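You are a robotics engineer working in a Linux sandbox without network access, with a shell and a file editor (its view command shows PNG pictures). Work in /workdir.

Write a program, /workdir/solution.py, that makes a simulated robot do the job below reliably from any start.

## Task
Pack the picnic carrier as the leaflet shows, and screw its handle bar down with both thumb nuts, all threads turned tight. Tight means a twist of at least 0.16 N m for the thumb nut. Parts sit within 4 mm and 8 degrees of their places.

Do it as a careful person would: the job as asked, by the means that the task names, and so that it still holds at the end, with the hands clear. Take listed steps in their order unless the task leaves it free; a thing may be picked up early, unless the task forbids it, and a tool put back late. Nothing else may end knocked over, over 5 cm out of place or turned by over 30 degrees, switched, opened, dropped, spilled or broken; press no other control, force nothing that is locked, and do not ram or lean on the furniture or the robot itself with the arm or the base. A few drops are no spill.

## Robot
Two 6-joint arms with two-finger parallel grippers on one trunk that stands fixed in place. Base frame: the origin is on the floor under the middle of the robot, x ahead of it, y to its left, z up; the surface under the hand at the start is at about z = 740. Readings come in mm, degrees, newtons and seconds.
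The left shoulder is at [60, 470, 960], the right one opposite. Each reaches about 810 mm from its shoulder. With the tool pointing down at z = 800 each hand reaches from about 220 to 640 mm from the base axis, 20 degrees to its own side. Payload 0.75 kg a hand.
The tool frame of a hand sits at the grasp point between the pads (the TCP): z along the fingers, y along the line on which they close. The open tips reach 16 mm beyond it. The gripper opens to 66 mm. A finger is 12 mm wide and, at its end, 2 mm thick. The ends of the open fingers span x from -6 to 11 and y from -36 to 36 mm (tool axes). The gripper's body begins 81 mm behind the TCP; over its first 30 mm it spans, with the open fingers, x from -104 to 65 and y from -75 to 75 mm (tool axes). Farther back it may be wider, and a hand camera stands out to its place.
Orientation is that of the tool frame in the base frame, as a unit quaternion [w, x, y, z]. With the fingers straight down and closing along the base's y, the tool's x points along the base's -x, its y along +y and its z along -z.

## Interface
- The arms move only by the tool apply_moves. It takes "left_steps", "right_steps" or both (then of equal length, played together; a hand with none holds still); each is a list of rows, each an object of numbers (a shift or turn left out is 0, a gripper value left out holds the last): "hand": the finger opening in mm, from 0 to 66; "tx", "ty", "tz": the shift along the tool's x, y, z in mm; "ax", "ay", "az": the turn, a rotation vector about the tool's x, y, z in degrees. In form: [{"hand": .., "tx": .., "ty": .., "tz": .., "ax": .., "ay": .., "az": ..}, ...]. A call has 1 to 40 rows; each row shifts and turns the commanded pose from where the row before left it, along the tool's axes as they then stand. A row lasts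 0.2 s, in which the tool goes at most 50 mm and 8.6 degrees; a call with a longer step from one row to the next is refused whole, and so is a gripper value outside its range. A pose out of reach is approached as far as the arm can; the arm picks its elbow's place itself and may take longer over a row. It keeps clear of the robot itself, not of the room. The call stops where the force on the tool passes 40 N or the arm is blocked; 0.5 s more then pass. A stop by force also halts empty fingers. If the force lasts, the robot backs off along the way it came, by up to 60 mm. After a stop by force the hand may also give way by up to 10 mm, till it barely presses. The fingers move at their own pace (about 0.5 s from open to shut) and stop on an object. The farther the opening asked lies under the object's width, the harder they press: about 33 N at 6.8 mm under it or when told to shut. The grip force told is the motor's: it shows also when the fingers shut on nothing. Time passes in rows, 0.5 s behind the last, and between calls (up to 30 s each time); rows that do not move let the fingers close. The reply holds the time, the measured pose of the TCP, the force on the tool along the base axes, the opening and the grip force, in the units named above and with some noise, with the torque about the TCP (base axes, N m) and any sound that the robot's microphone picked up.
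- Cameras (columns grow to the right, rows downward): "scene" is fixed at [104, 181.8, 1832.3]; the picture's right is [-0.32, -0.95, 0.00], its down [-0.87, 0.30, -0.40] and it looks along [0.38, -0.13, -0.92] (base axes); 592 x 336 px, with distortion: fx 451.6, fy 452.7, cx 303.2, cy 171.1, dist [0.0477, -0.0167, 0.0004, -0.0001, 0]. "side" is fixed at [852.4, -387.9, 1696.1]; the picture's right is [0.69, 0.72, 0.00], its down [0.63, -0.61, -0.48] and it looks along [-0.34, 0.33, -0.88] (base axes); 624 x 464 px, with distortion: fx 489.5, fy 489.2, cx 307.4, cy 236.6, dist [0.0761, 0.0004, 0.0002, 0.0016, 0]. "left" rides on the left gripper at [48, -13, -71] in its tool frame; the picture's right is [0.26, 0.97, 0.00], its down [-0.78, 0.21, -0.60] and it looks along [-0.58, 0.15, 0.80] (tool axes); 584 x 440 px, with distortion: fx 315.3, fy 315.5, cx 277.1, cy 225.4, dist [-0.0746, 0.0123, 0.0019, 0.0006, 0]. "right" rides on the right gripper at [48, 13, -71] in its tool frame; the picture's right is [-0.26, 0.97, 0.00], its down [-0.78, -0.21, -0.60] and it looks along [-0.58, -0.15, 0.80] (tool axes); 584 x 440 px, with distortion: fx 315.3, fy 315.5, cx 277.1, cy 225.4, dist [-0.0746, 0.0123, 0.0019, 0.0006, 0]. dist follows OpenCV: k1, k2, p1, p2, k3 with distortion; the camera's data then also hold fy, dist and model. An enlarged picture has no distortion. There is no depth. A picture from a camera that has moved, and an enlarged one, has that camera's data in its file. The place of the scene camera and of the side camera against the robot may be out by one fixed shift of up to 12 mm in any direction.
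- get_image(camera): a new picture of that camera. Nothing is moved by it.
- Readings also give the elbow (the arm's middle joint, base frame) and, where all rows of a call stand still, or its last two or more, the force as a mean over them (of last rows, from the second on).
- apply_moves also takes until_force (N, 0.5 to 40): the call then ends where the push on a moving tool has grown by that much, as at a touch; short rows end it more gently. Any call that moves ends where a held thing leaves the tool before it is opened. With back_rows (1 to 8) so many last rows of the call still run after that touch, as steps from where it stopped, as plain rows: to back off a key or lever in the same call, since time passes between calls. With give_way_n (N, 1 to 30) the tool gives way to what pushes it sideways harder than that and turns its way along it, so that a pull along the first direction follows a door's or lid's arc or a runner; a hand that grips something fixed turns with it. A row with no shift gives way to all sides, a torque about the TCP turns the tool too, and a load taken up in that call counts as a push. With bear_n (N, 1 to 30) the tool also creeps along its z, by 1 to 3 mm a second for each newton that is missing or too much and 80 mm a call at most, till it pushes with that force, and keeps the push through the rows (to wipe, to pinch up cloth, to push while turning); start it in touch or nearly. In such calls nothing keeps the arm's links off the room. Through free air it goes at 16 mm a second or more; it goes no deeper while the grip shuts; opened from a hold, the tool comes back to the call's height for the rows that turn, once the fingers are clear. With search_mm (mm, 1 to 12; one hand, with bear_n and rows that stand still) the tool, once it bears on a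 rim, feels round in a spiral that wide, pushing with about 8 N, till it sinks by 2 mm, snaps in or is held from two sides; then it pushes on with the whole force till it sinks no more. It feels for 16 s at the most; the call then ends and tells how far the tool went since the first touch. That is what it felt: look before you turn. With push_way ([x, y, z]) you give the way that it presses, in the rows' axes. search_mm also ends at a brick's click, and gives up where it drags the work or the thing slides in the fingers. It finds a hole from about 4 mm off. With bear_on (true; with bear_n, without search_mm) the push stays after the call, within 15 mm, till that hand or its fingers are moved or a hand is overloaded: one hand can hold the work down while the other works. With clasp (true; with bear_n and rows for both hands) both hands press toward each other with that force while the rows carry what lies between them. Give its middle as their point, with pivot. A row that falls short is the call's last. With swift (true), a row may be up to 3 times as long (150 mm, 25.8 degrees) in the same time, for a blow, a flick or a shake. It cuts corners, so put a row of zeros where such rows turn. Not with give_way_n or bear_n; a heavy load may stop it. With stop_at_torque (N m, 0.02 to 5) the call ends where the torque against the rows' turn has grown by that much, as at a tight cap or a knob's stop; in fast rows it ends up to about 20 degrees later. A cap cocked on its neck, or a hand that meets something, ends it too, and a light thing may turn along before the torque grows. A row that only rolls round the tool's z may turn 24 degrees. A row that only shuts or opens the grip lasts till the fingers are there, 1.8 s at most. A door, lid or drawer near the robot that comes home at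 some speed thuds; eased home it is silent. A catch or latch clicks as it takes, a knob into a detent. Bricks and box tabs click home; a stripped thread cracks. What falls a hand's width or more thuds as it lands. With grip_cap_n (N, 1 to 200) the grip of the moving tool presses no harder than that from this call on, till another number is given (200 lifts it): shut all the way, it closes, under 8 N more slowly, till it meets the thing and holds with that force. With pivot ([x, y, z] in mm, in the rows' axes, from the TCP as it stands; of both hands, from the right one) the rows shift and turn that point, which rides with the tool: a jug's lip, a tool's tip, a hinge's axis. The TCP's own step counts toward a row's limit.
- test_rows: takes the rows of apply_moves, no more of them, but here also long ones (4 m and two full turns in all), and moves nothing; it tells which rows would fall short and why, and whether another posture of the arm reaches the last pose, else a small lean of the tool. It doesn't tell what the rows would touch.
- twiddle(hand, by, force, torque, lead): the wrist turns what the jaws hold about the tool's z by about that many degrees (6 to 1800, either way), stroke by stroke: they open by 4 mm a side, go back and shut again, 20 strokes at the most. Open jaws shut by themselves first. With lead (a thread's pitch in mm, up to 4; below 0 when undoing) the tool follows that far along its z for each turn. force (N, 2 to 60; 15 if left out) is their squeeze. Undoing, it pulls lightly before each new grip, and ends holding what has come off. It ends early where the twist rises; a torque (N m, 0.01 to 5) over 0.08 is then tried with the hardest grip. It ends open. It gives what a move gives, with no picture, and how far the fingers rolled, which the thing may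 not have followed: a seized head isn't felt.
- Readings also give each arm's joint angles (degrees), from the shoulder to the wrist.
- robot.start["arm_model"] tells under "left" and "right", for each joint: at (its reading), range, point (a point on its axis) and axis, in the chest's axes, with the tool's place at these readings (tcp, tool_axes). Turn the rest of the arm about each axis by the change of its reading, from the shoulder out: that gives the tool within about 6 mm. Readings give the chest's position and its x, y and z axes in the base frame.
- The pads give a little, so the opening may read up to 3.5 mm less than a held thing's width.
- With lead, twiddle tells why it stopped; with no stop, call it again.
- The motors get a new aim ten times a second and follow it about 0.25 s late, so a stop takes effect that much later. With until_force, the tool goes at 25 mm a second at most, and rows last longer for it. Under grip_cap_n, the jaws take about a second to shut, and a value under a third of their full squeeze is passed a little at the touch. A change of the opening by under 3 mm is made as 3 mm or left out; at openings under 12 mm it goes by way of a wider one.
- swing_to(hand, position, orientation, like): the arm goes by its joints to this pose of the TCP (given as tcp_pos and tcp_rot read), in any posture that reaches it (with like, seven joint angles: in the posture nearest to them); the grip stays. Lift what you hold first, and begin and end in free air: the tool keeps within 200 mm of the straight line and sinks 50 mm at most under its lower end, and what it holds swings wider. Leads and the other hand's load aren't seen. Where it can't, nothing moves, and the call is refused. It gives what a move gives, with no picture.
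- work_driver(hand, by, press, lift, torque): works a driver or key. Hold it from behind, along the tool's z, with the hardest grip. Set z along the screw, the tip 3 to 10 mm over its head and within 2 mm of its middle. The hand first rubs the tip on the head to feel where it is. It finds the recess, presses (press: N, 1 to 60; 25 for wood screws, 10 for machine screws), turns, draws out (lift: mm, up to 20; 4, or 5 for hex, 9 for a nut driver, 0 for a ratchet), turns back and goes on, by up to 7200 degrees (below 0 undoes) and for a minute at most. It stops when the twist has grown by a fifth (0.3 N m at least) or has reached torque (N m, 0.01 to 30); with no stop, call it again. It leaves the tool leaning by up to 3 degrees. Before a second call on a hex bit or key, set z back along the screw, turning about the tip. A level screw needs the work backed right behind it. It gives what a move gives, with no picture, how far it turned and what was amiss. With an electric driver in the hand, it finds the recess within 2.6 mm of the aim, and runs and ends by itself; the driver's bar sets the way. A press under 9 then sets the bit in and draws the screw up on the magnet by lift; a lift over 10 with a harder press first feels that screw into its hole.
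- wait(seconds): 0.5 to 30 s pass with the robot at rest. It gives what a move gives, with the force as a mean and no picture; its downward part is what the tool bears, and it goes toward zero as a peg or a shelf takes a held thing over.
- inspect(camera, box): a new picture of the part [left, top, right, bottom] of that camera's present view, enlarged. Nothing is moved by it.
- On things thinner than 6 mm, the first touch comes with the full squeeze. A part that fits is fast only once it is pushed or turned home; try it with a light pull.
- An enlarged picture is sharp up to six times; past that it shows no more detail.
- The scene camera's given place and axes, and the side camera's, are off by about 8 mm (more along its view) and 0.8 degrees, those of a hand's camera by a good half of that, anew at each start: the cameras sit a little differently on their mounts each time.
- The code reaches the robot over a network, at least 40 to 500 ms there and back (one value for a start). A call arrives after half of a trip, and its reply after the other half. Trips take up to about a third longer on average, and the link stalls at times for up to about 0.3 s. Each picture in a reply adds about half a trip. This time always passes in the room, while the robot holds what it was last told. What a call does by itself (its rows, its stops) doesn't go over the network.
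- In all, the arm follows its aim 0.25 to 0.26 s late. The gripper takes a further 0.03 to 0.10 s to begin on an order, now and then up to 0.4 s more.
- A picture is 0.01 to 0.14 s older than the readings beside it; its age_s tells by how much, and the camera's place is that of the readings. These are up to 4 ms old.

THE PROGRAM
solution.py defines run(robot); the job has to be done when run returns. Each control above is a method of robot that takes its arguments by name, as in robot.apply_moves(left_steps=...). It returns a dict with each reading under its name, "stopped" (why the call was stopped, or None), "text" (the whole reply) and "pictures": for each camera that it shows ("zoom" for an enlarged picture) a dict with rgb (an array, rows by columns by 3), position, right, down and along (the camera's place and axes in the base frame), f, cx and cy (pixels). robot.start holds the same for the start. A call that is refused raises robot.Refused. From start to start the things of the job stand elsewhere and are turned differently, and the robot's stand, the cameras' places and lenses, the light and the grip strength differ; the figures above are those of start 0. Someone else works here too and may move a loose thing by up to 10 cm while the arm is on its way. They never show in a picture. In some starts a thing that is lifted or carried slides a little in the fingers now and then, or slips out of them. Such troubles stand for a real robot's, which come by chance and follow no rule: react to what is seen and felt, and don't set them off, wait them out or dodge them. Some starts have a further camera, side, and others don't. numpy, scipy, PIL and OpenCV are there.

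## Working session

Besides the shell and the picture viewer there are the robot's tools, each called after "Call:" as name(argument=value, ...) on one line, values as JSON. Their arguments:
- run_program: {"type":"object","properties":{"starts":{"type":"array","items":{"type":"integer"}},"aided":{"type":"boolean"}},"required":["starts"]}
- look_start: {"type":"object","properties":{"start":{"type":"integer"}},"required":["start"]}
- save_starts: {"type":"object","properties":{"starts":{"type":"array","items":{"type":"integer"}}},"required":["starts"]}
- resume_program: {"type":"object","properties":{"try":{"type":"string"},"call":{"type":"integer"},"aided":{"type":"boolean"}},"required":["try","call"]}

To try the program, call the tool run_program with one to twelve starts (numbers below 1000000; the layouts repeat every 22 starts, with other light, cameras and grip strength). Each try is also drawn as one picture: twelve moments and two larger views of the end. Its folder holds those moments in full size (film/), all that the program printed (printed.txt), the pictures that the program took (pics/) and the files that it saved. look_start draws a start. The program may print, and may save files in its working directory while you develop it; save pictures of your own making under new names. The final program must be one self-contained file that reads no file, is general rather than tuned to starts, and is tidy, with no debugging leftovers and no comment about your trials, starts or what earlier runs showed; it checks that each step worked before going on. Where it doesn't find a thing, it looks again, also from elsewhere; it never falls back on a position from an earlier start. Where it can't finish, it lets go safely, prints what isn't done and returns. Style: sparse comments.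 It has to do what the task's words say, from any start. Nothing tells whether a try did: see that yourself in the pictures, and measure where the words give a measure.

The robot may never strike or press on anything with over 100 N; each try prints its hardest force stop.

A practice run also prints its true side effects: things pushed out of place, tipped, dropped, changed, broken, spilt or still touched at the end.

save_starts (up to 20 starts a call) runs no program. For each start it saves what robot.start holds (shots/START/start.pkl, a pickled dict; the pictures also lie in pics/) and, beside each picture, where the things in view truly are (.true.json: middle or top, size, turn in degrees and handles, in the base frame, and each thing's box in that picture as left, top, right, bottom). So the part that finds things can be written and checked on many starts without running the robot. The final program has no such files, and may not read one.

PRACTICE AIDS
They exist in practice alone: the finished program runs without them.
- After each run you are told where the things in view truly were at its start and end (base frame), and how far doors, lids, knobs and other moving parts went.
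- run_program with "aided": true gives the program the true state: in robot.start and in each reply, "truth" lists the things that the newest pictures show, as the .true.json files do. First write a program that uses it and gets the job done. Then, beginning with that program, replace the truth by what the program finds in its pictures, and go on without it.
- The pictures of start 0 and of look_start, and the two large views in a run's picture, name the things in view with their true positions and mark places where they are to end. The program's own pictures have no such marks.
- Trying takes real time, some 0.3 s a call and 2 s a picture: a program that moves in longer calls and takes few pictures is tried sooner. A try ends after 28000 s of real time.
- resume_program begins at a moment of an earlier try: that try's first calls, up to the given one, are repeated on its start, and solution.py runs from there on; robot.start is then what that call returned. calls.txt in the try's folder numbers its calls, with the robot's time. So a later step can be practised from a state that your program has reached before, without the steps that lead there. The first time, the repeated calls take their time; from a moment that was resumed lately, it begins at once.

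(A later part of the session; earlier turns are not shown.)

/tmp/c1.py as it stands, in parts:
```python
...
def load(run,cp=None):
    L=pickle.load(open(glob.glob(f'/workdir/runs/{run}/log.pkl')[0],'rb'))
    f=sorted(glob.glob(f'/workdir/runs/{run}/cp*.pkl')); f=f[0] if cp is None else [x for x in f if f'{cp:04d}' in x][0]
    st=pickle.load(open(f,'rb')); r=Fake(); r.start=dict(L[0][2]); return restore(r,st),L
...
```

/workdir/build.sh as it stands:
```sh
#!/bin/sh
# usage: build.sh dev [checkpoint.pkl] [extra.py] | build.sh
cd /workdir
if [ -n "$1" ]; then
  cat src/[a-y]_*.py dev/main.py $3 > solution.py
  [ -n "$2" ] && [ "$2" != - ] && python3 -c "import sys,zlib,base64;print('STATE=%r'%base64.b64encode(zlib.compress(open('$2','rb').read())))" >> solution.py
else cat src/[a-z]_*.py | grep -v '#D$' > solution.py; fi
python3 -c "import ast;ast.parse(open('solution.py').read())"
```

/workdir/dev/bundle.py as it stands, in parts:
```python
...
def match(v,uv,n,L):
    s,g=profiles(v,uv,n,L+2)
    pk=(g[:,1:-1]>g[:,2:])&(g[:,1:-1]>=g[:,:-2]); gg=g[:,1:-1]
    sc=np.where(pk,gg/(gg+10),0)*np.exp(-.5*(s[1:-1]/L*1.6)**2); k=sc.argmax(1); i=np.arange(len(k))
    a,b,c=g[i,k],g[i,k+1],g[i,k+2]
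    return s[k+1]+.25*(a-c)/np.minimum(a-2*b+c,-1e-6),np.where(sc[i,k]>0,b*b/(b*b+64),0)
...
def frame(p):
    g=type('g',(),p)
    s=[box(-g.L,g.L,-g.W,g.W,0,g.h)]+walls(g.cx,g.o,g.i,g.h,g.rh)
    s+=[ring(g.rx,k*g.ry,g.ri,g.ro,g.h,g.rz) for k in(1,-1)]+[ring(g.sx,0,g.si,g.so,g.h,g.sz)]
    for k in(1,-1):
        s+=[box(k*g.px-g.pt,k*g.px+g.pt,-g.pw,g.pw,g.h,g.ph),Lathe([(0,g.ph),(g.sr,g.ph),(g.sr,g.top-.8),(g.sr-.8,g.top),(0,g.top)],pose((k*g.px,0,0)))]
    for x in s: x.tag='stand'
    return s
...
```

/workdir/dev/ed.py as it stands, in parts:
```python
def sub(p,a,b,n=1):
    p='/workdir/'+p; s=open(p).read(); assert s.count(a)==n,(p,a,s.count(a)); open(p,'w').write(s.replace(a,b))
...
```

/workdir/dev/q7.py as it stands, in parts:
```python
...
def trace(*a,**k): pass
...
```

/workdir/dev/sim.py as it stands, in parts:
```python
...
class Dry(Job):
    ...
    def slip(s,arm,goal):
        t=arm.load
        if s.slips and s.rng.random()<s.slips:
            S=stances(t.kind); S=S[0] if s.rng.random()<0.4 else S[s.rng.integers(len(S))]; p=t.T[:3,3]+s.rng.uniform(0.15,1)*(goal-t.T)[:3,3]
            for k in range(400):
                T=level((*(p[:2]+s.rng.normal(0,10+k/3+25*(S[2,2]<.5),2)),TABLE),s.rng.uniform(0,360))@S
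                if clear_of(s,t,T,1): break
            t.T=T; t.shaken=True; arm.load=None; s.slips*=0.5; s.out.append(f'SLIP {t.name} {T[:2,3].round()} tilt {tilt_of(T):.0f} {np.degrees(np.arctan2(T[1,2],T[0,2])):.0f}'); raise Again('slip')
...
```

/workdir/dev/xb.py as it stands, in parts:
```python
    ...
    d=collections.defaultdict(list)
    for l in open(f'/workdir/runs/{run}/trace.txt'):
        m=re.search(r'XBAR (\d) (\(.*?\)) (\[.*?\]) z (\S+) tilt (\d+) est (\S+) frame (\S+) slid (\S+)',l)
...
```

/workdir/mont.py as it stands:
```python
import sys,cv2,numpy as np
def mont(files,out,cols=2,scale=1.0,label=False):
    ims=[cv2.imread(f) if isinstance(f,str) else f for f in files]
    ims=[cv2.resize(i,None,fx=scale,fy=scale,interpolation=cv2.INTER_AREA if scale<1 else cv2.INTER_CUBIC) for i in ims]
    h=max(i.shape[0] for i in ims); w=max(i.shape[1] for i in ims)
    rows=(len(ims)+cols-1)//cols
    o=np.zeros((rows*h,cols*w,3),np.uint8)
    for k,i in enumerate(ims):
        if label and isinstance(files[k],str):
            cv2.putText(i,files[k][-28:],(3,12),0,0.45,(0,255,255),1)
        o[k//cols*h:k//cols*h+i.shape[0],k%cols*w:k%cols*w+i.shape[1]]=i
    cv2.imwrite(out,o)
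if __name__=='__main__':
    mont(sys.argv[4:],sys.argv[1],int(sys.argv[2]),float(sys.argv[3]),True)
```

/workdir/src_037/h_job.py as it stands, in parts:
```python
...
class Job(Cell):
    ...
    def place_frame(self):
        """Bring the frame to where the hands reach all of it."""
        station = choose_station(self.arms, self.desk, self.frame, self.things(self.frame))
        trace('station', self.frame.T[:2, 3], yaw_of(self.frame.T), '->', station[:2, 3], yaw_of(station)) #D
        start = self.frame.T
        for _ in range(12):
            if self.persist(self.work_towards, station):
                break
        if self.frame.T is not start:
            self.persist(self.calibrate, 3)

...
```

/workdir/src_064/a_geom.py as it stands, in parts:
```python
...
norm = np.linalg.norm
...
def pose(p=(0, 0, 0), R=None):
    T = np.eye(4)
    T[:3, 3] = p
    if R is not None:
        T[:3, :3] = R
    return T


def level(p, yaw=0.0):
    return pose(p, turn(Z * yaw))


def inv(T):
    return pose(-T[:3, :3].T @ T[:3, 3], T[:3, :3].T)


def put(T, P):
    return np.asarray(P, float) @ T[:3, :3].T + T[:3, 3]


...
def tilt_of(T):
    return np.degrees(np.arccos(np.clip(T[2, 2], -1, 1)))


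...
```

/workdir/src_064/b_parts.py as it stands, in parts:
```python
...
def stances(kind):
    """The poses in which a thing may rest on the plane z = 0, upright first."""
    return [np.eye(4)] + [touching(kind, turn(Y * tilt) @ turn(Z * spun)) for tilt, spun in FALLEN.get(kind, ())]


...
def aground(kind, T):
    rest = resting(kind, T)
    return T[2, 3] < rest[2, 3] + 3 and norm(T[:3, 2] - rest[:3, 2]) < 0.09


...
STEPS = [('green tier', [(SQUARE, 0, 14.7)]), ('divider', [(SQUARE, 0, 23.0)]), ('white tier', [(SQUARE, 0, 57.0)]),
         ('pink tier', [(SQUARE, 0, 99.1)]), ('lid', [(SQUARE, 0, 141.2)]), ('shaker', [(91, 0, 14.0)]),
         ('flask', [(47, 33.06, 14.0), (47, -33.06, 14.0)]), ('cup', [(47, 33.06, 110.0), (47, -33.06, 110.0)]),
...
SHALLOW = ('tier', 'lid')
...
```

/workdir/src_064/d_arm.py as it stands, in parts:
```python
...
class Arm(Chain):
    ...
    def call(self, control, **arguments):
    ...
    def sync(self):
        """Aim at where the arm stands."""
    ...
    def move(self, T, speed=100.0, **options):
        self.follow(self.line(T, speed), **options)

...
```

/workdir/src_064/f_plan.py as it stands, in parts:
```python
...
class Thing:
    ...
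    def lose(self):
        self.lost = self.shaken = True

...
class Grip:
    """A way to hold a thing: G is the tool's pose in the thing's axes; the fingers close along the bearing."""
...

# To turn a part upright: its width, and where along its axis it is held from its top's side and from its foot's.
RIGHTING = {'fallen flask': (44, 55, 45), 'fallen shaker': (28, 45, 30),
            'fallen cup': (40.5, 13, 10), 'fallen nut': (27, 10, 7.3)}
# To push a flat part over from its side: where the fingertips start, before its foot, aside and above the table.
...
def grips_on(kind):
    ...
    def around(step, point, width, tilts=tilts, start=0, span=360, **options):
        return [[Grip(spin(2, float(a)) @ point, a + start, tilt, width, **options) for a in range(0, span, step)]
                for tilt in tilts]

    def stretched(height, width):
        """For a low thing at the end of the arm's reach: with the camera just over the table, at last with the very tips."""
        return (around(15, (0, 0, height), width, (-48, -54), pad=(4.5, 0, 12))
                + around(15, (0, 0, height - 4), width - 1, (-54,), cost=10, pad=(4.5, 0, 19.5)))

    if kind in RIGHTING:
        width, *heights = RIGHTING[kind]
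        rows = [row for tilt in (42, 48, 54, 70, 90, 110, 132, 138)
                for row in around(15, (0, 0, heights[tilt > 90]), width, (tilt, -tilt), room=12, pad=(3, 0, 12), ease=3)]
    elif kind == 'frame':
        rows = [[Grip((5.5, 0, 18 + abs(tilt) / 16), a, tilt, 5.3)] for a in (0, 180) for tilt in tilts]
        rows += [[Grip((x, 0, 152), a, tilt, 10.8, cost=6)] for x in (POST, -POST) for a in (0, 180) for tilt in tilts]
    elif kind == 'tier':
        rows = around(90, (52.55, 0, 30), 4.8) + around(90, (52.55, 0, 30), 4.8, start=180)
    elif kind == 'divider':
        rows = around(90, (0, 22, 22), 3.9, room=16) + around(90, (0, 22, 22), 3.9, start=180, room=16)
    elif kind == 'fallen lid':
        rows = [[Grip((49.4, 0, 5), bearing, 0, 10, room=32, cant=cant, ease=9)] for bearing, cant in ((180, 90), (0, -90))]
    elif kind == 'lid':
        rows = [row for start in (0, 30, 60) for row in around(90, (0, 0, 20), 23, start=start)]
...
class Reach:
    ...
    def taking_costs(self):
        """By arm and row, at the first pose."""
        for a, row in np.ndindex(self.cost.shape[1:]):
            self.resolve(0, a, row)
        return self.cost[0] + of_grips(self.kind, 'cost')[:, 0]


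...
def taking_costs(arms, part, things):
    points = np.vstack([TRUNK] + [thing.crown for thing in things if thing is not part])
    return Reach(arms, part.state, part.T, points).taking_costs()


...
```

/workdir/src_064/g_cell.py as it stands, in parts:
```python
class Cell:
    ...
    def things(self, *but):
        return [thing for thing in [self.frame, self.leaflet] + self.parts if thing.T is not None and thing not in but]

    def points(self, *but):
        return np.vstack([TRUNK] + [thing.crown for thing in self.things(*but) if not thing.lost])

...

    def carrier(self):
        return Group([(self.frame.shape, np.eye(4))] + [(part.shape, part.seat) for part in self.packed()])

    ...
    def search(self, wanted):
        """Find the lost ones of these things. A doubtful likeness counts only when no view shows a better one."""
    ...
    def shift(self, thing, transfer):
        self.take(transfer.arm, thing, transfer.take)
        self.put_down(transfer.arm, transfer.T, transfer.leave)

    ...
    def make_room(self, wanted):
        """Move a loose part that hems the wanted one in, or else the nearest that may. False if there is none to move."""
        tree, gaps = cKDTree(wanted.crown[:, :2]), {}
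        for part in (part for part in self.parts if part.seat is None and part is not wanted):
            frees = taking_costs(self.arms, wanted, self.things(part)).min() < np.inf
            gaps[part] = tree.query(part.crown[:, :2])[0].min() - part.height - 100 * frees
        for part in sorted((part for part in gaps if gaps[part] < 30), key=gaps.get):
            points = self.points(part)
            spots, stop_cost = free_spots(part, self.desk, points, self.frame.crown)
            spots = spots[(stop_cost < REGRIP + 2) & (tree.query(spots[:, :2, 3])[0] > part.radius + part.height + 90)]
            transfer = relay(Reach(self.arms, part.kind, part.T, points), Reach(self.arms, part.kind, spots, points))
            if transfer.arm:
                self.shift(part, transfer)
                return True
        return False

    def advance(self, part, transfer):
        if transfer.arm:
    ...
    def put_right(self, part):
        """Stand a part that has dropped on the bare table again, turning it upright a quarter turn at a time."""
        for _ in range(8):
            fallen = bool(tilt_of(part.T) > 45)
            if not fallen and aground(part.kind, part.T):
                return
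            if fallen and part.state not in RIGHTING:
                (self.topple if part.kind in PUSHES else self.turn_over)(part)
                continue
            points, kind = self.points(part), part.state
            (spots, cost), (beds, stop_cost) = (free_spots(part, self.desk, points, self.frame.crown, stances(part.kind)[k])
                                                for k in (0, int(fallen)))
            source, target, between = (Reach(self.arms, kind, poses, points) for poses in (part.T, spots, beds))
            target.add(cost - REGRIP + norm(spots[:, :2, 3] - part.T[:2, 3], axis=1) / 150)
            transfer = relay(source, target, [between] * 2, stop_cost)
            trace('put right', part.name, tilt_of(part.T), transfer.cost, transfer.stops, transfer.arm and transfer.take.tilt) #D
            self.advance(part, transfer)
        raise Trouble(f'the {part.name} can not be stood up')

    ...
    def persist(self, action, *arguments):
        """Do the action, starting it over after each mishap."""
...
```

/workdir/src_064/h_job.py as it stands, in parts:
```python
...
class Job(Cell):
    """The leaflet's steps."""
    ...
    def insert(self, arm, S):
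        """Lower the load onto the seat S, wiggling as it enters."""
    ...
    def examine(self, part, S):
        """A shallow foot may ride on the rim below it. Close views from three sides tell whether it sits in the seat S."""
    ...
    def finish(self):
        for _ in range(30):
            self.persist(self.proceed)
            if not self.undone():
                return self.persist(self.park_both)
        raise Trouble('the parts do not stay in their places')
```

View /tmp/m.png

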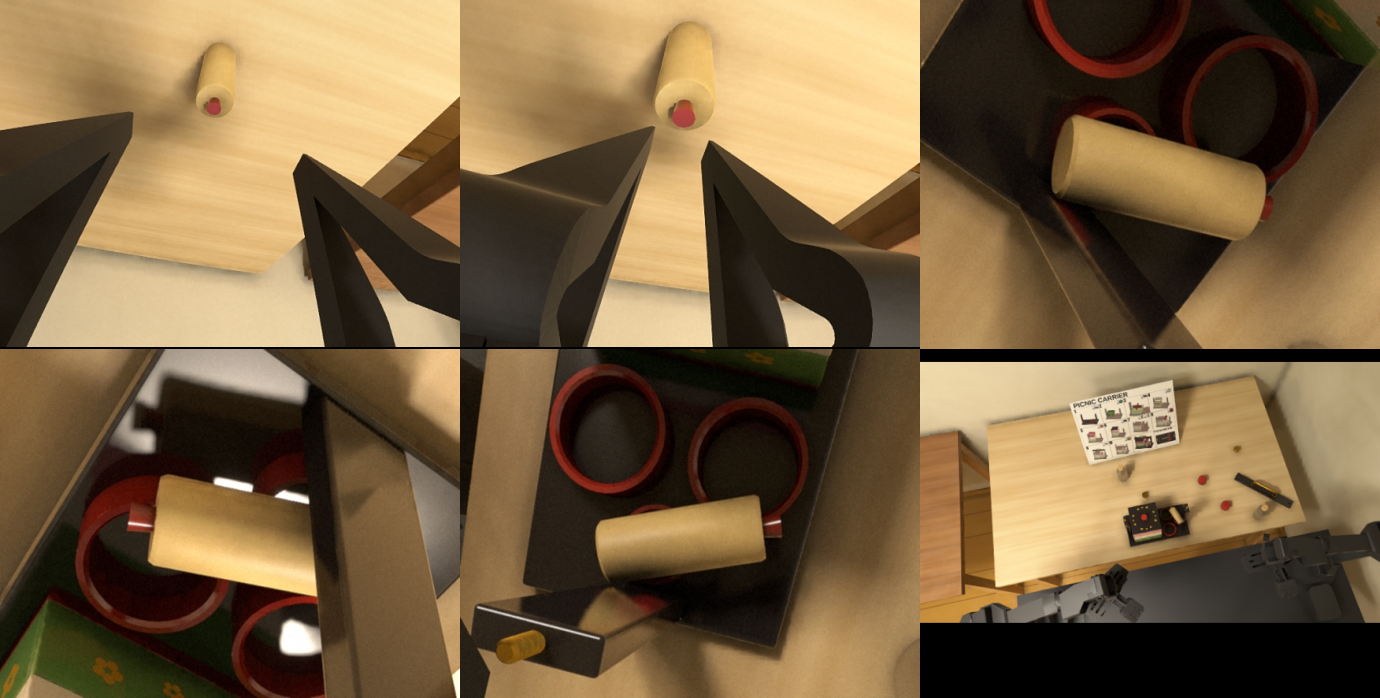

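```bash
cd /workdir; cat /tmp/c1.py; sed -n 1,60p dev/mix.py; cat > /tmp/drops.py <<'E'
import glob,re,pickle,numpy as np,os
n=0;S=0
for r in sorted(glob.glob('/workdir/runs/04[0-9]*')+glob.glob('/workdir/runs/05*')+glob.glob('/workdir/runs/06*')):
    if not os.path.exists(r+'/trace.txt'): continue
    T=open(r+'/trace.txt').read().split('\n'); n+=1
    cps=sorted(glob.glob(r+'/cp*.pkl'))
    last=None
    for i,l in enumerate(T):
        m=re.match(r'(\d+) AGAIN the (.*) slipped',l)
        if not m or m[2]=='frame': continue
        S+=1
        st=None
        for x in T[i+1:i+40]:
            k=re.match(r'\d+   study (.*?) (\S+) \[(.*)\] (\S+)$',x)
            if k and k[1]==m[2]: st=k
            if re.match(r'\d+ (AGAIN|fetch|put right|topple|took)',x): break
        cp=[c for c in cps if int(c[-8:-4])<=int(m[1])]
        if not st or not cp: print(r[14:],m[1],m[2],'?'); continue
        d=pickle.load(open(cp[-1],'rb')); F=d['things'][0]['T']; p=np.linalg.inv(F)@np.r_[np.array(st[3].split(),float),1]
        near=np.linalg.norm(np.maximum(np.abs(p[:2])-[127,68],0))
        packed=sum(t['seat'] is not None for t in d['things'])
        print(r[14:],m[1],m[2],p[:3].round(),'tilt',st[4],'gap',round(near),'packed',packed,'***' if near<60 and packed else '')
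print(n,S)
E
python3 /tmp/drops.py | grep -E '\*\*\*|^[0-9]+ [0-9]+$'
```

```text
exec(open('/workdir/dev/off.py').read())
class Fake:
    Refused=KeyError
def load(run,cp=None):
    L=pickle.load(open(glob.glob(f'/workdir/runs/{run}/log.pkl')[0],'rb'))
    f=sorted(glob.glob(f'/workdir/runs/{run}/cp*.pkl')); f=f[0] if cp is None else [x for x in f if f'{cp:04d}' in x][0]
    st=pickle.load(open(f,'rb')); r=Fake(); r.start=dict(L[0][2]); return restore(r,st),L
def res(c,arm): return np.array([offset(arm.tool(q)@arm.eye@M,c.places[k]) for b,q,M,w,k in c.sights if b is arm])
if __name__=='__main__':
  job,L=load('055_start125'); c=job.calibration
  for arm in job.arms:
    print(arm.side, c.x[job.arms.index(arm)]); print(res(c,arm)); print('mount',offset(c.mounts[arm][0],np.eye(4)), np.diag(np.linalg.inv(c.mounts[arm][1]))**.5)
  arm=job.arms[1]
  for b,q,M,w,k in c.sights: print(b.side,q)
  for _ in range(10): c.solve()
  print(c.x[1]); print(res(c,arm))
  c.mounts[arm]=(np.eye(4),np.diag(1/MOUNT_DOUBT**2)); c.x[1]=0
  for _ in range(10): c.solve()
  print(c.x[1]); print(res(c,arm)); print(offset(arm.eye,arm.told_eye))
src=open('/workdir/dev/sim.py').read().split("if __name__")[0]
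exec(src)
L=pickle.load(open('/workdir/dev/lay.pkl','rb'))
L={k:[t for t in v if t['name']!='leaflet'] for k,v in L.items()}
def foot(t):
    th=Thing(NAME.get(t['name'],t['name']),truth_pose(t)); return put(th.T,np.vstack([np.linspace(a,b,6) for a,b in zip(th.footprint,np.roll(th.footprint,1,0))]))[:,:2],th
def gap(a,b):
    (A,ta),(B,tb)=a,b
    if ta.holds(np.r_[tb.T[:2,3],TABLE+5],0) or tb.holds(np.r_[ta.T[:2,3],TABLE+5],0): return -1
    return cKDTree(A).query(B)[0].min()
def make(seed):
    rng=np.random.default_rng(seed)
    while True:
        out,feet=[],[]
        names=[t['name'] for t in L[20]]
        names=sorted(names,key=lambda n:-[t for t in L[20] if t['name']==n][0]['size'][0])
        for name in names:
            pool=[t for v in L.values() for t in v if t['name']==name]
            for _ in range(200):
                t=dict(pool[rng.integers(len(pool))]); t['centre']=[t['centre'][0]+rng.normal(0,20),t['centre'][1]+rng.normal(0,20),t['centre'][2]]
                t['yaw']=t['yaw']+rng.normal(0,10)+ (180*rng.integers(2) if name in('carrier frame','handle bar') else rng.uniform(0,360))
                f=foot(t); x,y=t['centre'][:2]
                if np.hypot(x-60,abs(y)-470)>738 or f[0][:,0].min()<205: continue
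                if all(gap(f,g)>MINGAP[min(f[1].radius,g[1].radius)<30] for g in feet): out.append(t); feet.append(f); break
            else: break
        else: return out
MINGAP={False:20,True:30}
if __name__=='__main__':
    if sys.argv[1]=='gaps':
        G=collections.defaultdict(list)
        for v in L.values():
            F=[foot(t) for t in v]
            for a,b in itertools.combinations(F,2): G[tuple(sorted((a[1].kind,b[1].kind)))].append(gap(a,b))
        for k,v in sorted(G.items()): print(k,np.sort(v)[:4].round())
    else:
        for seed in eval(sys.argv[1]):
            things=make(seed); lay.things=lambda n:things
            try:
                j,ok,t=dry(seed%20,seed,float(sys.argv[2]),float(sys.argv[3]))
                print(seed,f'{t:.0f}s',j.count,ok,*[o for o in j.out if o[:4] in ('SLIP','MOVE','FRAM') or len(sys.argv)>4],flush=True)
            except Exception as e: print(seed,'EXC',repr(e),flush=True); len(sys.argv)>4 and traceback.print_exc()
043_start70 981 nut [-120.    7.  189.] tilt 0.63 gap 0 packed 12 ***
043_start70 1015 nut [-173.  -72.   -0.] tilt 70.65 gap 46 packed 12 ***
052_start89 298 white tier [-32. -39.  60.] tilt 0.35 gap 0 packed 2 ***
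052_start97 574 bar [72. 89.  7.] tilt 4.32 gap 21 packed 10 ***
059_start150 658 bar [ -1.   0. 172.] tilt 0.25 gap 0 packed 10 ***
063_start156 489 shaker [  74. -117.   14.] tilt 89.99 gap 49 packed 5 ***
126 62
```

```bash
cd /workdir; cat dev/off.py; cat > /tmp/fall.py <<'E'
exec(open('/tmp/c1.py').read().split("if __name__")[0])
import sys
runs=['063_start173','063_start174','063_start177','063_start179','063_start180','063_start181','062_start167','062_start169']
def cp_of(run,tag):
    for l in open(f'/workdir/runs/{run}/trace.txt'):
        if l.startswith('=====') and f' {tag} ' in l: return int(l.split()[1])
def cases(kind,where,N,seed=0):
    rng=np.random.default_rng(seed); out=[]
    jobs=[load(r,cp_of(r,kind))[0] for r in runs]
    while len(out)<N:
        job=jobs[len(out)%len(jobs)]; part=next(p for p in job.parts if p.kind==kind and p.seat is None)
        S=stances(kind)[1]; mid=put(S,Z*part.height/2)*[1,1,0]
        if where=='on': p=(rng.uniform(30,105),rng.uniform(-55,55),29.3 if kind!='nut' else 12)
        else: p=(rng.uniform(-190,190),rng.uniform(-130,130),0)
        T=job.frame.T@level(p,rng.uniform(0,360))@pose(-mid)@S
        old=part.T; part.T=T
        pts=job.points(part); P=put(inv(T),pts)
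        crown=part.crown; part.T=old
        d,i=cKDTree(crown[:,:2]).query(pts[:,:2]); low=T[2,3]-S[2,3]+1
        if ((d<3)&(pts[:,2]>low)).any(): continue
        if where=='by' and d[pts[:,2]>low].min()>25: continue
        if where=='by' and cKDTree(job.frame.crown[:,:2]).query(crown[:,:2])[0].min()>25: continue
        out.append((job,part,T))
    return out
def feasible(job,part,T,drop=()):
    old=part.T; part.T=T
    c=taking_costs(job.arms,part,job.things(*drop)).min(); part.T=old
    return c
if __name__=='__main__':
    for kind in sys.argv[1].split(','):
        for where in ('on','by'):
            C=cases(kind,where,24)
            c=np.array([feasible(*x) for x in C])
            u=np.array([feasible(*x,drop=[p for p in x[0].packed() if p.name in('lid','pink tier','white tier')]) if k==np.inf else k for x,k in zip(C,c)])
            print(kind,where,'now',(c<np.inf).mean().round(2),'unstacked',(u<np.inf).mean().round(2),flush=True)
E
time python3 /tmp/fall.py shaker,flask,cup,nut
```

```text
import sys,glob,pickle,os,json
os.environ['OMP_NUM_THREADS']='1'
sys.path[:0]=['/workdir']
exec(compile(''.join(open(f).read() for f in sorted(glob.glob('/workdir/src/[a-y]_*.py')))+open('/workdir/dev/main.py').read(),'/workdir/solution.py','exec'))
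from mont import mont
NAME={'carrier frame':'frame','cross divider':'divider','tier lid':'lid','sake flask':'flask','sake cup':'cup','spice shaker':'shaker','handle bar':'bar','thumb nut':'nut'}
def truth_pose(t): return level([*t['centre'][:2],TABLE],t['yaw'])
def shape_of(k):
    if isinstance(k,list): return Group([(shape_of(s),T) for s,T in k])
    if isinstance(k,float): return finger_shape(round(k,1))
    return SHAPES[k] if k in SHAPES else Shape(HAND) if k=='hand' else Shape([FOREARM])
def shots_of(run):
    out=pickle.load(open(glob.glob(f'/workdir/runs/{run}*/shots.pkl')[0],'rb'))
    for s in out:
        v=View.__new__(View); v.__dict__.update(s['view']); v.bodies=[(shape_of(k),T,m) for k,T,m in s['bodies']]
        s['get']=lambda v=v:(lambda w:(setattr(w,'rgb',cv2.imdecode(w.jpg,1).astype(np.float32)),w)[1])(copy.copy(v))
    return out
def plots(cells,cols,xl,yl,size=(300,230),out='/tmp/m.png'):
    ims=[]
    for title,series in cells:
        im=np.full((size[1],size[0],3),255,np.uint8)
        f=lambda x,y:(int((x-xl[0])/(xl[1]-xl[0])*size[0]),int((yl[1]-y)/(yl[1]-yl[0])*size[1]))
        for g in np.arange(-4,4.1,.5): cv2.line(im,f(xl[0],g),f(xl[1],g),(0,0,0) if g==0 else (215,215,215)); cv2.line(im,f(g,yl[0]),f(g,yl[1]),(0,0,0) if g==0 else (215,215,215))
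        for xs,ys,col in series:
            for x,y in zip(xs,ys): cv2.circle(im,f(x,y),1,col,-1)
        cv2.putText(im,title,(3,14),0,.45,(0,0,0)); cv2.rectangle(im,(0,0),(size[0]-1,size[1]-1),(0,0,0)); ims.append(im)
    cv2.imwrite(out,np.vstack([np.hstack(ims[i:i+cols]) for i in range(0,len(ims),cols)]))
shaker on now 0.0 unstacked 0.83
shaker by now 0.62 unstacked 0.83
flask on now 0.42 unstacked 0.71
flask by now 0.92 unstacked 0.92
cup on now 0.46 unstacked 0.46
cup by now 0.71 unstacked 0.75
nut on now 0.38 unstacked 0.38
nut by now 0.5 unstacked 0.71
real	0m30.268s
user	0m30.051s
sys	0m0.160s
```

```bash
cd /workdir; cat > /tmp/fall2.py <<'E'
exec(open('/tmp/fall.py').read().split("if __name__=='__main__':\n    for kind")[0])
old_grips=grips_on
ENDS={'fallen shaker':[(28,8),(28,63)],'fallen flask':[(44,12),(44,68),(25,103)],'fallen cup':[(40.5,10)],'fallen nut':[(27,10)]}
@functools.lru_cache(None)
def grips_on(kind):
    rows=list(old_grips(kind))
    for w,h in ENDS.get(kind,()):
        for tilt in TILTS:
            for s in (1,-1):
                rows.append([Grip((0,0,h),a,s*tilt,w,room=ROOM,pad=(3,0,PAD),ease=3,cost=8) for a in range(0,360,15)])
    return np.array(rows)
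TILTS=eval(sys.argv[2]); ROOM=float(sys.argv[3]); PAD=float(sys.argv[4])
for kind in sys.argv[1].split(','):
    for where in ('on','by'):
        C=cases(kind,where,24)
        c=np.array([feasible(*x) for x in C])
        u=np.array([feasible(*x,drop=[p for p in x[0].packed() if p.name in('lid','pink tier','white tier')]) if k==np.inf else k for x,k in zip(C,c)])
        print(kind,where,'now',(c<np.inf).mean().round(2),'unstacked',(u<np.inf).mean().round(2),flush=True)
E
time python3 /tmp/fall2.py shaker,flask,cup,nut "(40,55,70,90,110,125,140)" 12 14
```

```text
shaker on now 0.42 unstacked 1.0
shaker by now 0.83 unstacked 0.92
flask on now 0.92 unstacked 1.0
flask by now 0.92 unstacked 0.96
cup on now 0.46 unstacked 0.46
cup by now 0.75 unstacked 0.83
nut on now 0.42 unstacked 0.42
nut by now 0.54 unstacked 0.71
real	0m55.387s
user	0m55.251s
sys	0m0.108s
```

```bash
cd /workdir; python3 - <<'E'
import sys; sys.path.insert(0,'dev')
from ed import *
sub('src/f_plan.py',"""# To turn a part upright: its width, and where along its axis it is held from its top's side and from its foot's.
RIGHTING = {'fallen flask': (44, 55, 45), 'fallen shaker': (28, 45, 30),
""","""# To turn a part upright: its width, and where it is held along its axis: from its top's side, its foot's, or when hemmed in.
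RIGHTING = {'fallen flask': (44, 55, 45, 14, 68), 'fallen shaker': (28, 45, 30, 9, 62),
""")
sub('src/f_plan.py',"""room=12, pad=(3, 0, 12), ease=3)]
""","""room=12, pad=(3, 0, 12), ease=3)]
        rows += [row for height in heights[2:] for tilt in (48, 70, 90, 110, 132)
                 for row in around(15, (0, 0, height), width, (tilt, -tilt), room=12, cost=12, pad=(3, 0, 12), ease=3)]
""")
sub('src/g_cell.py','''        """Move a loose part that hems the wanted one in, or else the nearest that may. False if there is none to move."""
''','''        """Move a part that hems the wanted one in, or else the nearest loose one that may. False if there is none to move."""
''')
sub('src/g_cell.py',"""        for part in sorted((part for part in gaps if gaps[part] < 30), key=gaps.get):
""","""        stack = [part for part in self.packed() if part.kind in SHALLOW][1:]
        if stack and taking_costs(self.arms, wanted, self.things(*stack)).min() < np.inf:
            gaps[stack[-1]] = -80
        for part in sorted((part for part in gaps if gaps[part] < 30), key=gaps.get):
""")
sub('src/g_cell.py',"""            if transfer.arm:
                self.shift(part, transfer)
                return True
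""","""            if transfer.arm:
                trace('make room', part.name, wanted.name, gaps[part]) #D
                part.seat = None
                self.shift(part, transfer)
                return True
""")
sub('src/g_cell.py',"""        for _ in range(8):
            fallen =""","""        for _ in range(12):
            fallen =""")
E
python3 /tmp/fall.py shaker,flask; cat dev/sim.py | head -90
```

```text
shaker on now 0.33 unstacked 0.96
shaker by now 0.79 unstacked 0.92
flask on now 0.67 unstacked 0.88
flask by now 0.92 unstacked 0.92
exec(open('/workdir/dev/off.py').read())
import lay
checkpoint=lambda *a:None
trace=lambda *a,**k:None
Arm.look=lambda s:None
def clear_of(j,part,T,gap):
    P=put(T,shadow(put(pose(R=T[:3,:3]),part.hull.corners))@T[:3,:3])[:,:2]
    return cKDTree(j.points(part)[:,:2]).query(P)[0].min()>gap and not any(o.holds(np.r_[T[:2,3],TABLE+5],0) for o in j.things(part)) and P[:,0].min()>205
class Dry(Job):
    def take(s,arm,t,g):
        if s.moves and s.rng.random()<s.moves and t is not s.frame:
            for _ in range(100):
                a=s.rng.uniform(0,6.3); T=shifted(t.T,s.rng.uniform(55,95)*np.array([np.cos(a),np.sin(a),0]))
                if aground(t.kind,t.T) and clear_of(s,t,T,15) and min(norm(T[:3,3]+15*Z-b.shoulder) for b in s.arms)<735:
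                    t.T=T; s.moves=0; s.out.append(f'MOVED {t.name} {T[:2,3].round()}'); raise Again('moved')
        arm.load=t; t.grip=g; t.held=inv(g.G); s.out.append(f'{t.name[:5]}:{arm.side[0]}{g.tilt:.0f}'); s.count+=1
    def slip(s,arm,goal):
        t=arm.load
        if s.slips and s.rng.random()<s.slips:
            S=stances(t.kind); S=S[0] if s.rng.random()<0.4 else S[s.rng.integers(len(S))]; p=t.T[:3,3]+s.rng.uniform(0.15,1)*(goal-t.T)[:3,3]
            for k in range(400):
                T=level((*(p[:2]+s.rng.normal(0,10+k/3+25*(S[2,2]<.5),2)),TABLE),s.rng.uniform(0,360))@S
                if clear_of(s,t,T,1): break
            t.T=T; t.shaken=True; arm.load=None; s.slips*=0.5; s.out.append(f'SLIP {t.name} {T[:2,3].round()} tilt {tilt_of(T):.0f} {np.degrees(np.arctan2(T[1,2],T[0,2])):.0f}'); raise Again('slip')
    def put_down(s,arm,T,g): s.slip(arm,T); arm.load.T=resting(arm.load.kind,T); arm.load=None; s.out[-1]+='v'
    def calibrate(s,n): s.calibration.sights=[1]
    def search(s,w):
        for t in w: t.lost=t.T is None
    def carry_frame(s,path): s.frame.T=path[-1]; s.out.append(f'FRAME{path[-1][:2,3].round()}{yaw_of(path[-1]):.0f}')
    def pack(s,name,seats):
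        arm,seat,g=s.fetch(name,seats); t=arm.load; T=s.frame.T@pose(seat); s.slip(arm,T)
        t.seat=pose(seat); t.T=T; arm.load=None
    def tighten(s,n): n.tight=True
    def check_stack(s): pass
    def travel(s,*a): pass
    def see_carrier(s,*a): pass
    def park_both(s): pass
    def clear_hand(s,a): pass
def dry(n,seed,moves,slips):
    st=pickle.load(open(f'/workdir/shots/{n}/start.pkl','rb')); j=Dry(type('R',(),{'start':st,'Refused':KeyError})); j.out=[]; t0=time.time()
    j.rng=np.random.default_rng(seed*100+n); j.moves,j.slips,j.count=moves,slips,0; e=j.rng.normal(0,4,3)*[1,1,0]*bool(seed)
    for a in j.arms: a.zero=j.rng.normal(0,1,6)*[1,.5,.5,2.5,2.5,1]*bool(seed)
    for t in lay.things(n):
        if t['name']=='leaflet': continue
        x=next(x for x in [j.frame]+j.parts if x.name==NAME.get(t['name'],t['name']) and x.lost); x.T=shifted(truth_pose(t),e); x.lost=False
    j.leaflet.T=level((max(t.T[0,3]+t.radius for t in j.parts if t.kind!='bar')+130,0,TABLE),0); j.leaflet.lost=False
    j.measure_desk(); j.calibrate(0); j.prepare=lambda:None; ok='ok'
    try: j.work()
    except Trouble as e: ok='TROUBLE '+str(e)
    return j,ok,time.time()-t0
if __name__=='__main__':
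    seeds,moves,slips=eval(sys.argv[1]),float(sys.argv[2]),float(sys.argv[3])
    for seed in seeds:
        for n in eval(sys.argv[4]):
            j,ok,t=dry(n,seed,moves,slips)
            print(n,seed,f'{t:.0f}s',j.count,ok,*[o for o in j.out if o[:4] in ('SLIP','MOVE','FRAM') or len(sys.argv)>5],flush=True)
```

```bash
cd /workdir; python3 - <<'E'
import sys; sys.path.insert(0,'dev')
from ed import *
sub('src/g_cell.py',"""        stack = [part for part in self.packed() if part.kind in SHALLOW][1:]
        if stack and taking_costs(self.arms, wanted, self.things(*stack)).min() < np.inf:
            gaps[stack[-1]] = -80
""","""        upper, standing = self.stack()[1:], tilt_of(wanted.T) < 45 and aground(wanted.kind, wanted.T)
        if upper and not standing and taking_costs(self.arms, wanted, self.things(*upper)).min() < np.inf:
            gaps[upper[-1]] = -150
""")
sub('src/g_cell.py',"part.height - 100 * frees","part.height - 300 * frees")
sub('src/g_cell.py',"""    def carrier(self):
""","""    def stack(self):
        \"\"\"The packed tiers and the lid, from the bottom up, so long as the bar does not lie over them.\"\"\"
        barred = any(part.kind == 'bar' for part in self.packed())
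        return [part for part in self.packed() if part.kind in SHALLOW and not barred]

    def carrier(self):
""")
sub('src/h_job.py',"""        stack = [part for part in self.packed() if part.kind in SHALLOW]
        if stack and not any(part.kind == 'bar' for part in self.packed()):
            self.examine(stack[-1], stack[-1].seat)
""","""        for top in self.stack()[-1:]:
            self.examine(top, top.seat)
""")
E
cat > /tmp/x2.py <<'E'

_pack=Job.pack
def pack(self,name,seats):
    if name=='shaker': raise SystemError('stop here')
    return _pack(self,name,seats)
Job.pack=pack
E
./build.sh dev - /tmp/x2.py
```

```text
(no output)
```

Call:
run_program(starts=[191], aided=true)

```text
start 191: the program ran to its end; ended at 561 s after 318 calls; force stops 0; side effects: none; picture: runs/065_start191/film.png
truly, at the start (base frame, mm): carrier frame middle [352.0, 39.0, 836.0], turned -90.0 degrees; green tier middle [623.0, 435.0, 763.0], turned 158.0 degrees; white tier middle [370.0, 450.0, 763.0], turned -79.0 degrees; pink tier middle [469.0, 261.0, 763.0], turned -106.0 degrees; cross divider middle [367.0, -155.0, 755.0], turned -90.0 degrees; tier lid middle [319.0, 268.0, 754.0], turned -90.0 degrees; sake flask middle [504.0, -82.0, 798.0], turned 88.0 degrees; sake cup middle [510.0, -199.0, 754.0], turned 10.0 degrees; sake flask middle [597.0, 139.0, 798.0], turned 125.0 degrees; sake cup middle [376.0, -267.0, 754.0], turned -105.0 degrees; spice shaker middle [481.0, 118.0, 780.0], turned 58.0 degrees; handle bar middle [409.0, -443.0, 765.0], turned 47.0 degrees; thumb nut middle [742.0, -277.0, 748.0], turned 45.0 degrees; thumb nut middle [622.0, -386.0, 748.0], turned -4.0 degrees
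truly, at the end (base frame, mm): carrier frame middle [352.0, 39.0, 836.0], turned -90.0 degrees; green tier middle [351.0, 86.0, 778.0], turned 180.0 degrees; white tier middle [352.0, 86.0, 820.0], turned -90.0 degrees; pink tier middle [353.0, 86.0, 862.0], turned -180.0 degrees; cross divider middle [351.0, 87.0, 778.0], turned -90.0 degrees; tier lid middle [352.0, 86.0, 895.0], turned -90.0 degrees; sake flask middle [504.0, -82.0, 798.0], turned 88.0 degrees; sake cup middle [510.0, -199.0, 754.0], turned 10.0 degrees; sake flask middle [597.0, 139.0, 798.0], turned 125.0 degrees; sake cup middle [376.0, -267.0, 754.0], turned -105.0 degrees; spice shaker middle [489.0, 481.0, 780.0], turned -49.0 degrees; handle bar middle [409.0, -443.0, 765.0], turned 47.0 degrees; thumb nut middle [493.0, 61.0, 748.0], turned 120.0 degrees; thumb nut middle [622.0, -386.0, 748.0], turned -4.0 degrees
SystemError('stop here')
RSS 352 calls 319 time 561.2
END ['shaker', 'flask', 'flask', 'cup', 'cup', 'bar', 'nut', 'nut']
```

```bash
cd /workdir; ls runs/065_start191/cp*; cat /tmp/x1.py; cat > /tmp/x3.py <<'E'

def resume(self):
    for arm in self.arms:
        arm.call(self.robot.wait, seconds=0.5)
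        arm.parked = False
        arm.sync()
    next(p for p in self.parts if p.kind == 'shaker').lose()
    next(p for p in self.parts if p.kind == 'shaker').T = level((380, -40, 900))
    self.persist(self.recover)
    self.finish()
E
./build.sh dev $(ls runs/065_start191/cp* | tail -1) /tmp/x3.py
```

```text
runs/065_start191/cp0057.pkl
runs/065_start191/cp0098.pkl
runs/065_start191/cp0140.pkl
runs/065_start191/cp0173.pkl
runs/065_start191/cp0233.pkl
runs/065_start191/cp0275.pkl
runs/065_start191/cp0316.pkl

def resume(self):
    for arm in self.arms: arm.load = None; arm.sync()
    self.arms[0].parked = False
    lid = next(p for p in self.parts if p.kind == 'lid'); lid.lose()
    self.persist(self.recover)
    self.persist(self.proceed)
    self.park_both()
```

Call:
resume_program(try="064_start191", call=324, aided=true)

```text
start 191: the program ran to its end; ended at 2215 s after 880 calls; force stops 0; side effects: none; picture: runs/066_start191/film.png
truly, at the start (base frame, mm): carrier frame middle [352.0, 39.0, 836.0], turned -90.0 degrees; green tier middle [623.0, 435.0, 763.0], turned 158.0 degrees; white tier middle [370.0, 450.0, 763.0], turned -79.0 degrees; pink tier middle [469.0, 261.0, 763.0], turned -106.0 degrees; cross divider middle [367.0, -155.0, 755.0], turned -90.0 degrees; tier lid middle [319.0, 268.0, 754.0], turned -90.0 degrees; sake flask middle [504.0, -82.0, 798.0], turned 88.0 degrees; sake cup middle [510.0, -199.0, 754.0], turned 10.0 degrees; sake flask middle [597.0, 139.0, 798.0], turned 125.0 degrees; sake cup middle [376.0, -267.0, 754.0], turned -105.0 degrees; spice shaker middle [481.0, 118.0, 780.0], turned 58.0 degrees; handle bar middle [409.0, -443.0, 765.0], turned 47.0 degrees; thumb nut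 middle [742.0, -277.0, 748.0], turned 45.0 degrees; thumb nut middle [622.0, -386.0, 748.0], turned -4.0 degrees
truly, at the end (base frame, mm): carrier frame middle [352.0, 39.0, 836.0], turned -90.0 degrees; green tier middle [352.0, 85.0, 778.0], turned -180.0 degrees; white tier middle [353.0, 85.0, 820.0], turned -90.0 degrees; pink tier middle [353.0, 85.0, 862.0], turned 180.0 degrees; cross divider middle [352.0, 86.0, 778.0], turned -90.0 degrees; tier lid middle [353.0, 85.0, 895.0], turned 90.0 degrees; sake flask middle [319.0, -7.0, 812.0], turned -91.0 degrees; sake cup middle [319.0, -7.0, 864.0], turned 70.0 degrees; sake flask middle [384.0, -8.0, 812.0], turned 50.0 degrees; sake cup middle [385.0, -8.0, 864.0], turned -15.0 degrees; spice shaker middle [352.0, -52.0, 794.0], turned -117.0 degrees; handle bar middle [353.0, 39.0, 938.0], turned 90.0 degrees; thumb nut middle [352.0, 158.0, 931.0], turned 121.0 degrees; thumb nut middle [352.0, -80.0, 931.0], turned -25.0 degrees
Starting the step over: the white tier slipped from the hand.
Starting the step over: the pink tier is no longer under the hand.
Starting the step over: the pink tier stands elsewhere.
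Starting the step over: the bar has slid too far in the fingers.
FINISHED real 1070
RSS 248 calls 881 time 2214.4
END []
```

```bash
cd /workdir; grep -E "put right|make room|took|AGAIN|study|=====|STOP|held" runs/066_start191/trace.txt | cut -c1-150 | uniq | head -70
```

```text
348   study shaker 0.38 [328.34 -60.35 785.16] 90.14
348 put right shaker 90.14 inf None None
348 make room lid shaker -150
359 took lid left tilt 0.00 gap 22.00 [ 0.31  0.47  0.43  0.03 -0.06  0.15] q [-53.  40.  68.   0.  72. -88.]
362   held 0.66 259 [ 1.07  0.04 -0.78 -0.05 -0.72  0.13] gap 22.00
369 put right shaker 90.14 inf None None
369 make room pink tier shaker -150
380 took pink tier left tilt 0.00 gap 4.20 [ 0.33 -0.39 -0.15 -0.16 -0.13 -0.01] q [-49.  48.  58.   0.  72.  36.]
383   held 0.68 110 [ 0.38 -0.07 -0.04 -0.15 -0.08 -0.09] gap 4.20
390 put right shaker 90.14 inf None None
390 make room white tier shaker -150
400 took white tier left tilt 0.00 gap 4.20 [ 1.04  0.22  0.74 -0.16 -0.1  -0.1 ] q [-56.  53.  59.   0.  67. -61.]
403   held 0.62 222 [ 0.95  0.17  0.74 -0.28 -0.67  0.17] gap 4.20
410 put right shaker 90.14 12.22 0 54.00
421 took shaker left tilt 54.00 gap 26.60 [ 0.3  -0.5   0.55 -0.01 -0.04 -0.24] q [-47.  78.  27. -39.  78. 121.]
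425   held 0.62 181 [-0.25 -0.09  0.55  0.11 -0.1   0.15] gap 26.60
===== 444 white tier real 310
456 took white tier left tilt 0.00 gap 4.20 [ 0.73 -0.3   0.02  0.23  0.18 -0.39] q [ -9.  44.  89.   0.  46. -13.]
457 STOP left stopped in row 6 (left hand): the held thing left the tool; the commanded pose is now the measured one
457 AGAIN the white tier slipped from the hand
481   study white tier 0.68 [488.37 404.57 749.4 ] 6.18
481 put right white tier 6.18 2.26 0 0.00
491 took white tier left tilt 0.00 gap 4.20 [ 0.38  0.16  0.3   0.14 -0.15 -0.29] q [-13.  42.  89.  -6.  44. -14.]
494   held 0.71 228 [-0.04 -0.04  0.22  0.45 -0.84 -0.03] gap 4.20
===== 514 white tier real 388
529 took white tier left tilt 0.00 gap 4.20 [ 0.29 -0.52  0.73 -0.01  0.18  0.35] q [ -9.  44.  89.   0.  46. -13.]
532   held 0.72 239 [ 0.19  0.23  6.5   1.24 -0.66 -0.02] gap 4.20
535   held 0.72 236 [ 0.18  0.19  6.27  1.19 -0.69 -0.03] gap 4.20
541   held 0.72 236 [ 0.13  0.19  6.13  0.98 -1.31  0.05] gap 4.20
===== 559 pink tier real 424
568 AGAIN the pink tier is no longer under the hand
===== 581 pink tier real 442
587 AGAIN the pink tier stands elsewhere
===== 600 pink tier real 459
614 took pink tier left tilt 0.00 gap 4.20 [ 0.19 -1.15  0.03  0.11  0.01 -0.11] q [-24.  30. 114.   0.  34.  -2.]
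617   held 0.58 223 [ 0.86  0.22 -0.27  0.25 -0.59 -0.03] gap 4.20
620   held 0.64 222 [ 0.88  0.12 -0.51  0.69 -0.65 -0.07] gap 4.20
626   held 0.71 221 [ 0.86  0.04 -0.91  0.46 -1.16 -0.12] gap 4.20
===== 644 lid real 493
657 took lid left tilt 0.00 gap 22.00 [-0.48  0.74  1.16 -0.03  0.12 -0.21] q [-15.  61.  56.   0.  61. -77.]
660   held 0.78 257 [ 0.75 -0.01 -2.2   0.05 -0.5  -2.17] gap 22.00
663   held 0.75 257 [ 0.75 -0.04 -2.22  0.03 -0.5  -2.23] gap 22.00
669   held 0.75 255 [ 0.76  0.02 -2.28 -0.26 -0.68 -2.26] gap 22.00
===== 686 shaker real 529
699 took shaker left tilt 14.00 gap 8.40 [-0.33 -0.86  0.77  0.24  0.28  0.34] q [-38.  21. 116. -20.  44. 107.]
702   held 0.61 138 [ 0.28 -0.01  0.83 -0.23  0.31  0.06] gap 8.40
705   held 0.77 136 [ 0.49  0.01  0.63 -0.27  0.25  0.07] gap 8.40
711   held 0.75 120 [ 0.68 -0.02  0.37 -0.32  1.33  0.09] gap 8.40
===== 716 flask real 551
728 took flask right tilt 10.00 gap 24.40 [-0.55 -0.77  1.49  0.15 -0.11 -0.21] q [ 38.  61.  40.   9.  72. 127.]
731   held 0.61 120 [-0.49 -0.11  0.26  0.32  0.21  0.06] gap 24.20
734   held 0.58 119 [-0.49 -0.07  0.22  0.27  0.22  0.06] gap 24.20
743   held 0.61 122 [-0.46 -0.08  0.2   0.09  0.59  0.03] gap 24.20
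===== 748 flask real 579
761 took flask left tilt 10.00 gap 24.20 [-0.8   0.3   1.6  -0.12 -0.12  0.1 ] q [-33.  71.  21.   3.  76. 157.]
765   held 0.65 135 [-1.35 -0.05  1.38  0.28 -0.29  0.06] gap 24.20
768   held 0.67 137 [-1.36 -0.03  1.21  0.31 -0.3   0.07] gap 24.20
779   held 0.60 118 [-1.33 -0.04  1.15  0.32 -0.19  0.07] gap 24.20
===== 784 cup real 607
796 took cup right tilt 0.00 gap 40.00 [ 0.03  0.44 -0.15  0.12  0.14 -0.27] q [31. 60. 59.  1. 60. 17.]
799   held 0.52 270 [ 0.17 -0.11 -0.71  0.15  0.15 -0.  ] gap 40.00
801   held 0.53 274 [ 0.24 -0.08 -0.84  0.12  0.17 -0.  ] gap 40.00
809   held 0.49 274 [ 0.25 -0.08 -0.83  0.13  0.15 -0.  ] gap 40.00
813   held 0.54 274 [ 0.26 -0.07 -0.84  0.11  0.18 -0.  ] gap 40.00
820   held 0.48 274 [ 0.25 -0.08 -0.82  0.13  0.16 -0.01] gap 40.00
===== 827 cup real 647
837 took cup right tilt 0.00 gap 40.40 [ 0.51 -0.58 -0.46 -0.26  0.14  0.22] q [ 33.  39. 103.   1.  38.  19.]
840   held 0.62 273 [-0.09 -0.09 -2.11 -0.15 -0.2  -0.01] gap 40.40
843   held 0.61 272 [-0.1  -0.07 -2.14 -0.2  -0.3  -0.01] gap 40.40
848   held 0.58 275 [-0.14 -0.07 -2.09 -0.19 -0.37 -0.01] gap 40.40
```

```bash
cd /workdir; python3 - <<'E'
import glob,re,collections,os
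took=collections.Counter(); slip=collections.Counter(); slid=collections.Counter(); when=collections.defaultdict(list)
for r in sorted(glob.glob('runs/05[2-9]*')+glob.glob('runs/06*')):
    if not os.path.exists(r+'/trace.txt'): continue
    last=None
    for l in open(r+'/trace.txt'):
        m=re.match(r'(\d+) took (.*?) (left|right) tilt (\S+) gap (\S+)',l)
        if m:
            k=m[2].split()[-1]
            if k=='shaker' and float(m[5])<15: k='shaker-stopper'
            last=(k,int(m[1])); took[k]+=1
        m=re.match(r'(\d+) STOP \w+ stopped in row (\d+).*held thing',l)
        if m: row=int(m[2])
        m=re.match(r'(\d+) AGAIN the .* slipped',l)
        if m and last: slip[last[0]]+=1; when[last[0]].append((int(m[1])-last[1],row))
        if re.search('slid too far',l) and last: slid[last[0]]+=1
for k in took: print(k,took[k],slip[k],slid[k],when[k])
E
grep -h "slipped\|slid too" runs/058*/printed.txt runs/064*/printed.txt runs/054*/printed.txt | sort | uniq -c
```

```text
divider 102 0 0 []
nut 310 10 0 [(1, 5), (1, 5), (1, 6), (1, 8), (1, 12), (1, 5), (1, 12), (1, 6), (1, 8), (1, 22)]
flask 209 10 0 [(1, 5), (1, 5), (1, 24), (1, 5), (1, 5), (1, 6), (1, 7), (1, 8), (1, 7), (1, 5)]
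frame 79 8 0 [(4, 19), (4, 1), (3, 28), (4, 34), (5, 17), (5, 5), (6, 2), (5, 10)]
tier 231 6 0 [(1, 40), (1, 8), (4, 14), (1, 8), (1, 6), (1, 6)]
lid 98 4 3 [(1, 13), (1, 6), (1, 8), (1, 11)]
shaker-stopper 75 1 3 [(1, 6)]
cup 211 5 0 [(1, 6), (1, 7), (1, 7), (1, 6), (1, 14)]
bar 80 4 1 [(1, 12), (13, 29), (1, 5), (1, 6)]
shaker 26 0 0 []
      2 Starting the step over: the bar slipped from the hand.
      1 Starting the step over: the cup slipped from the hand.
      1 Starting the step over: the divider has slid too far in the fingers.
      3 Starting the step over: the flask slipped from the hand.
      1 Starting the step over: the frame slipped from the hand.
      1 Starting the step over: the green tier slipped from the hand.
      1 Starting the step over: the lid slipped from the hand.
      3 Starting the step over: the nut slipped from the hand.
      2 Starting the step over: the pink tier slipped from the hand.
      2 Starting the step over: the shaker has slid too far in the fingers.
      3 Starting the step over: the shaker slipped from the hand.
      3 Starting the step over: the white tier slipped from the hand.
```

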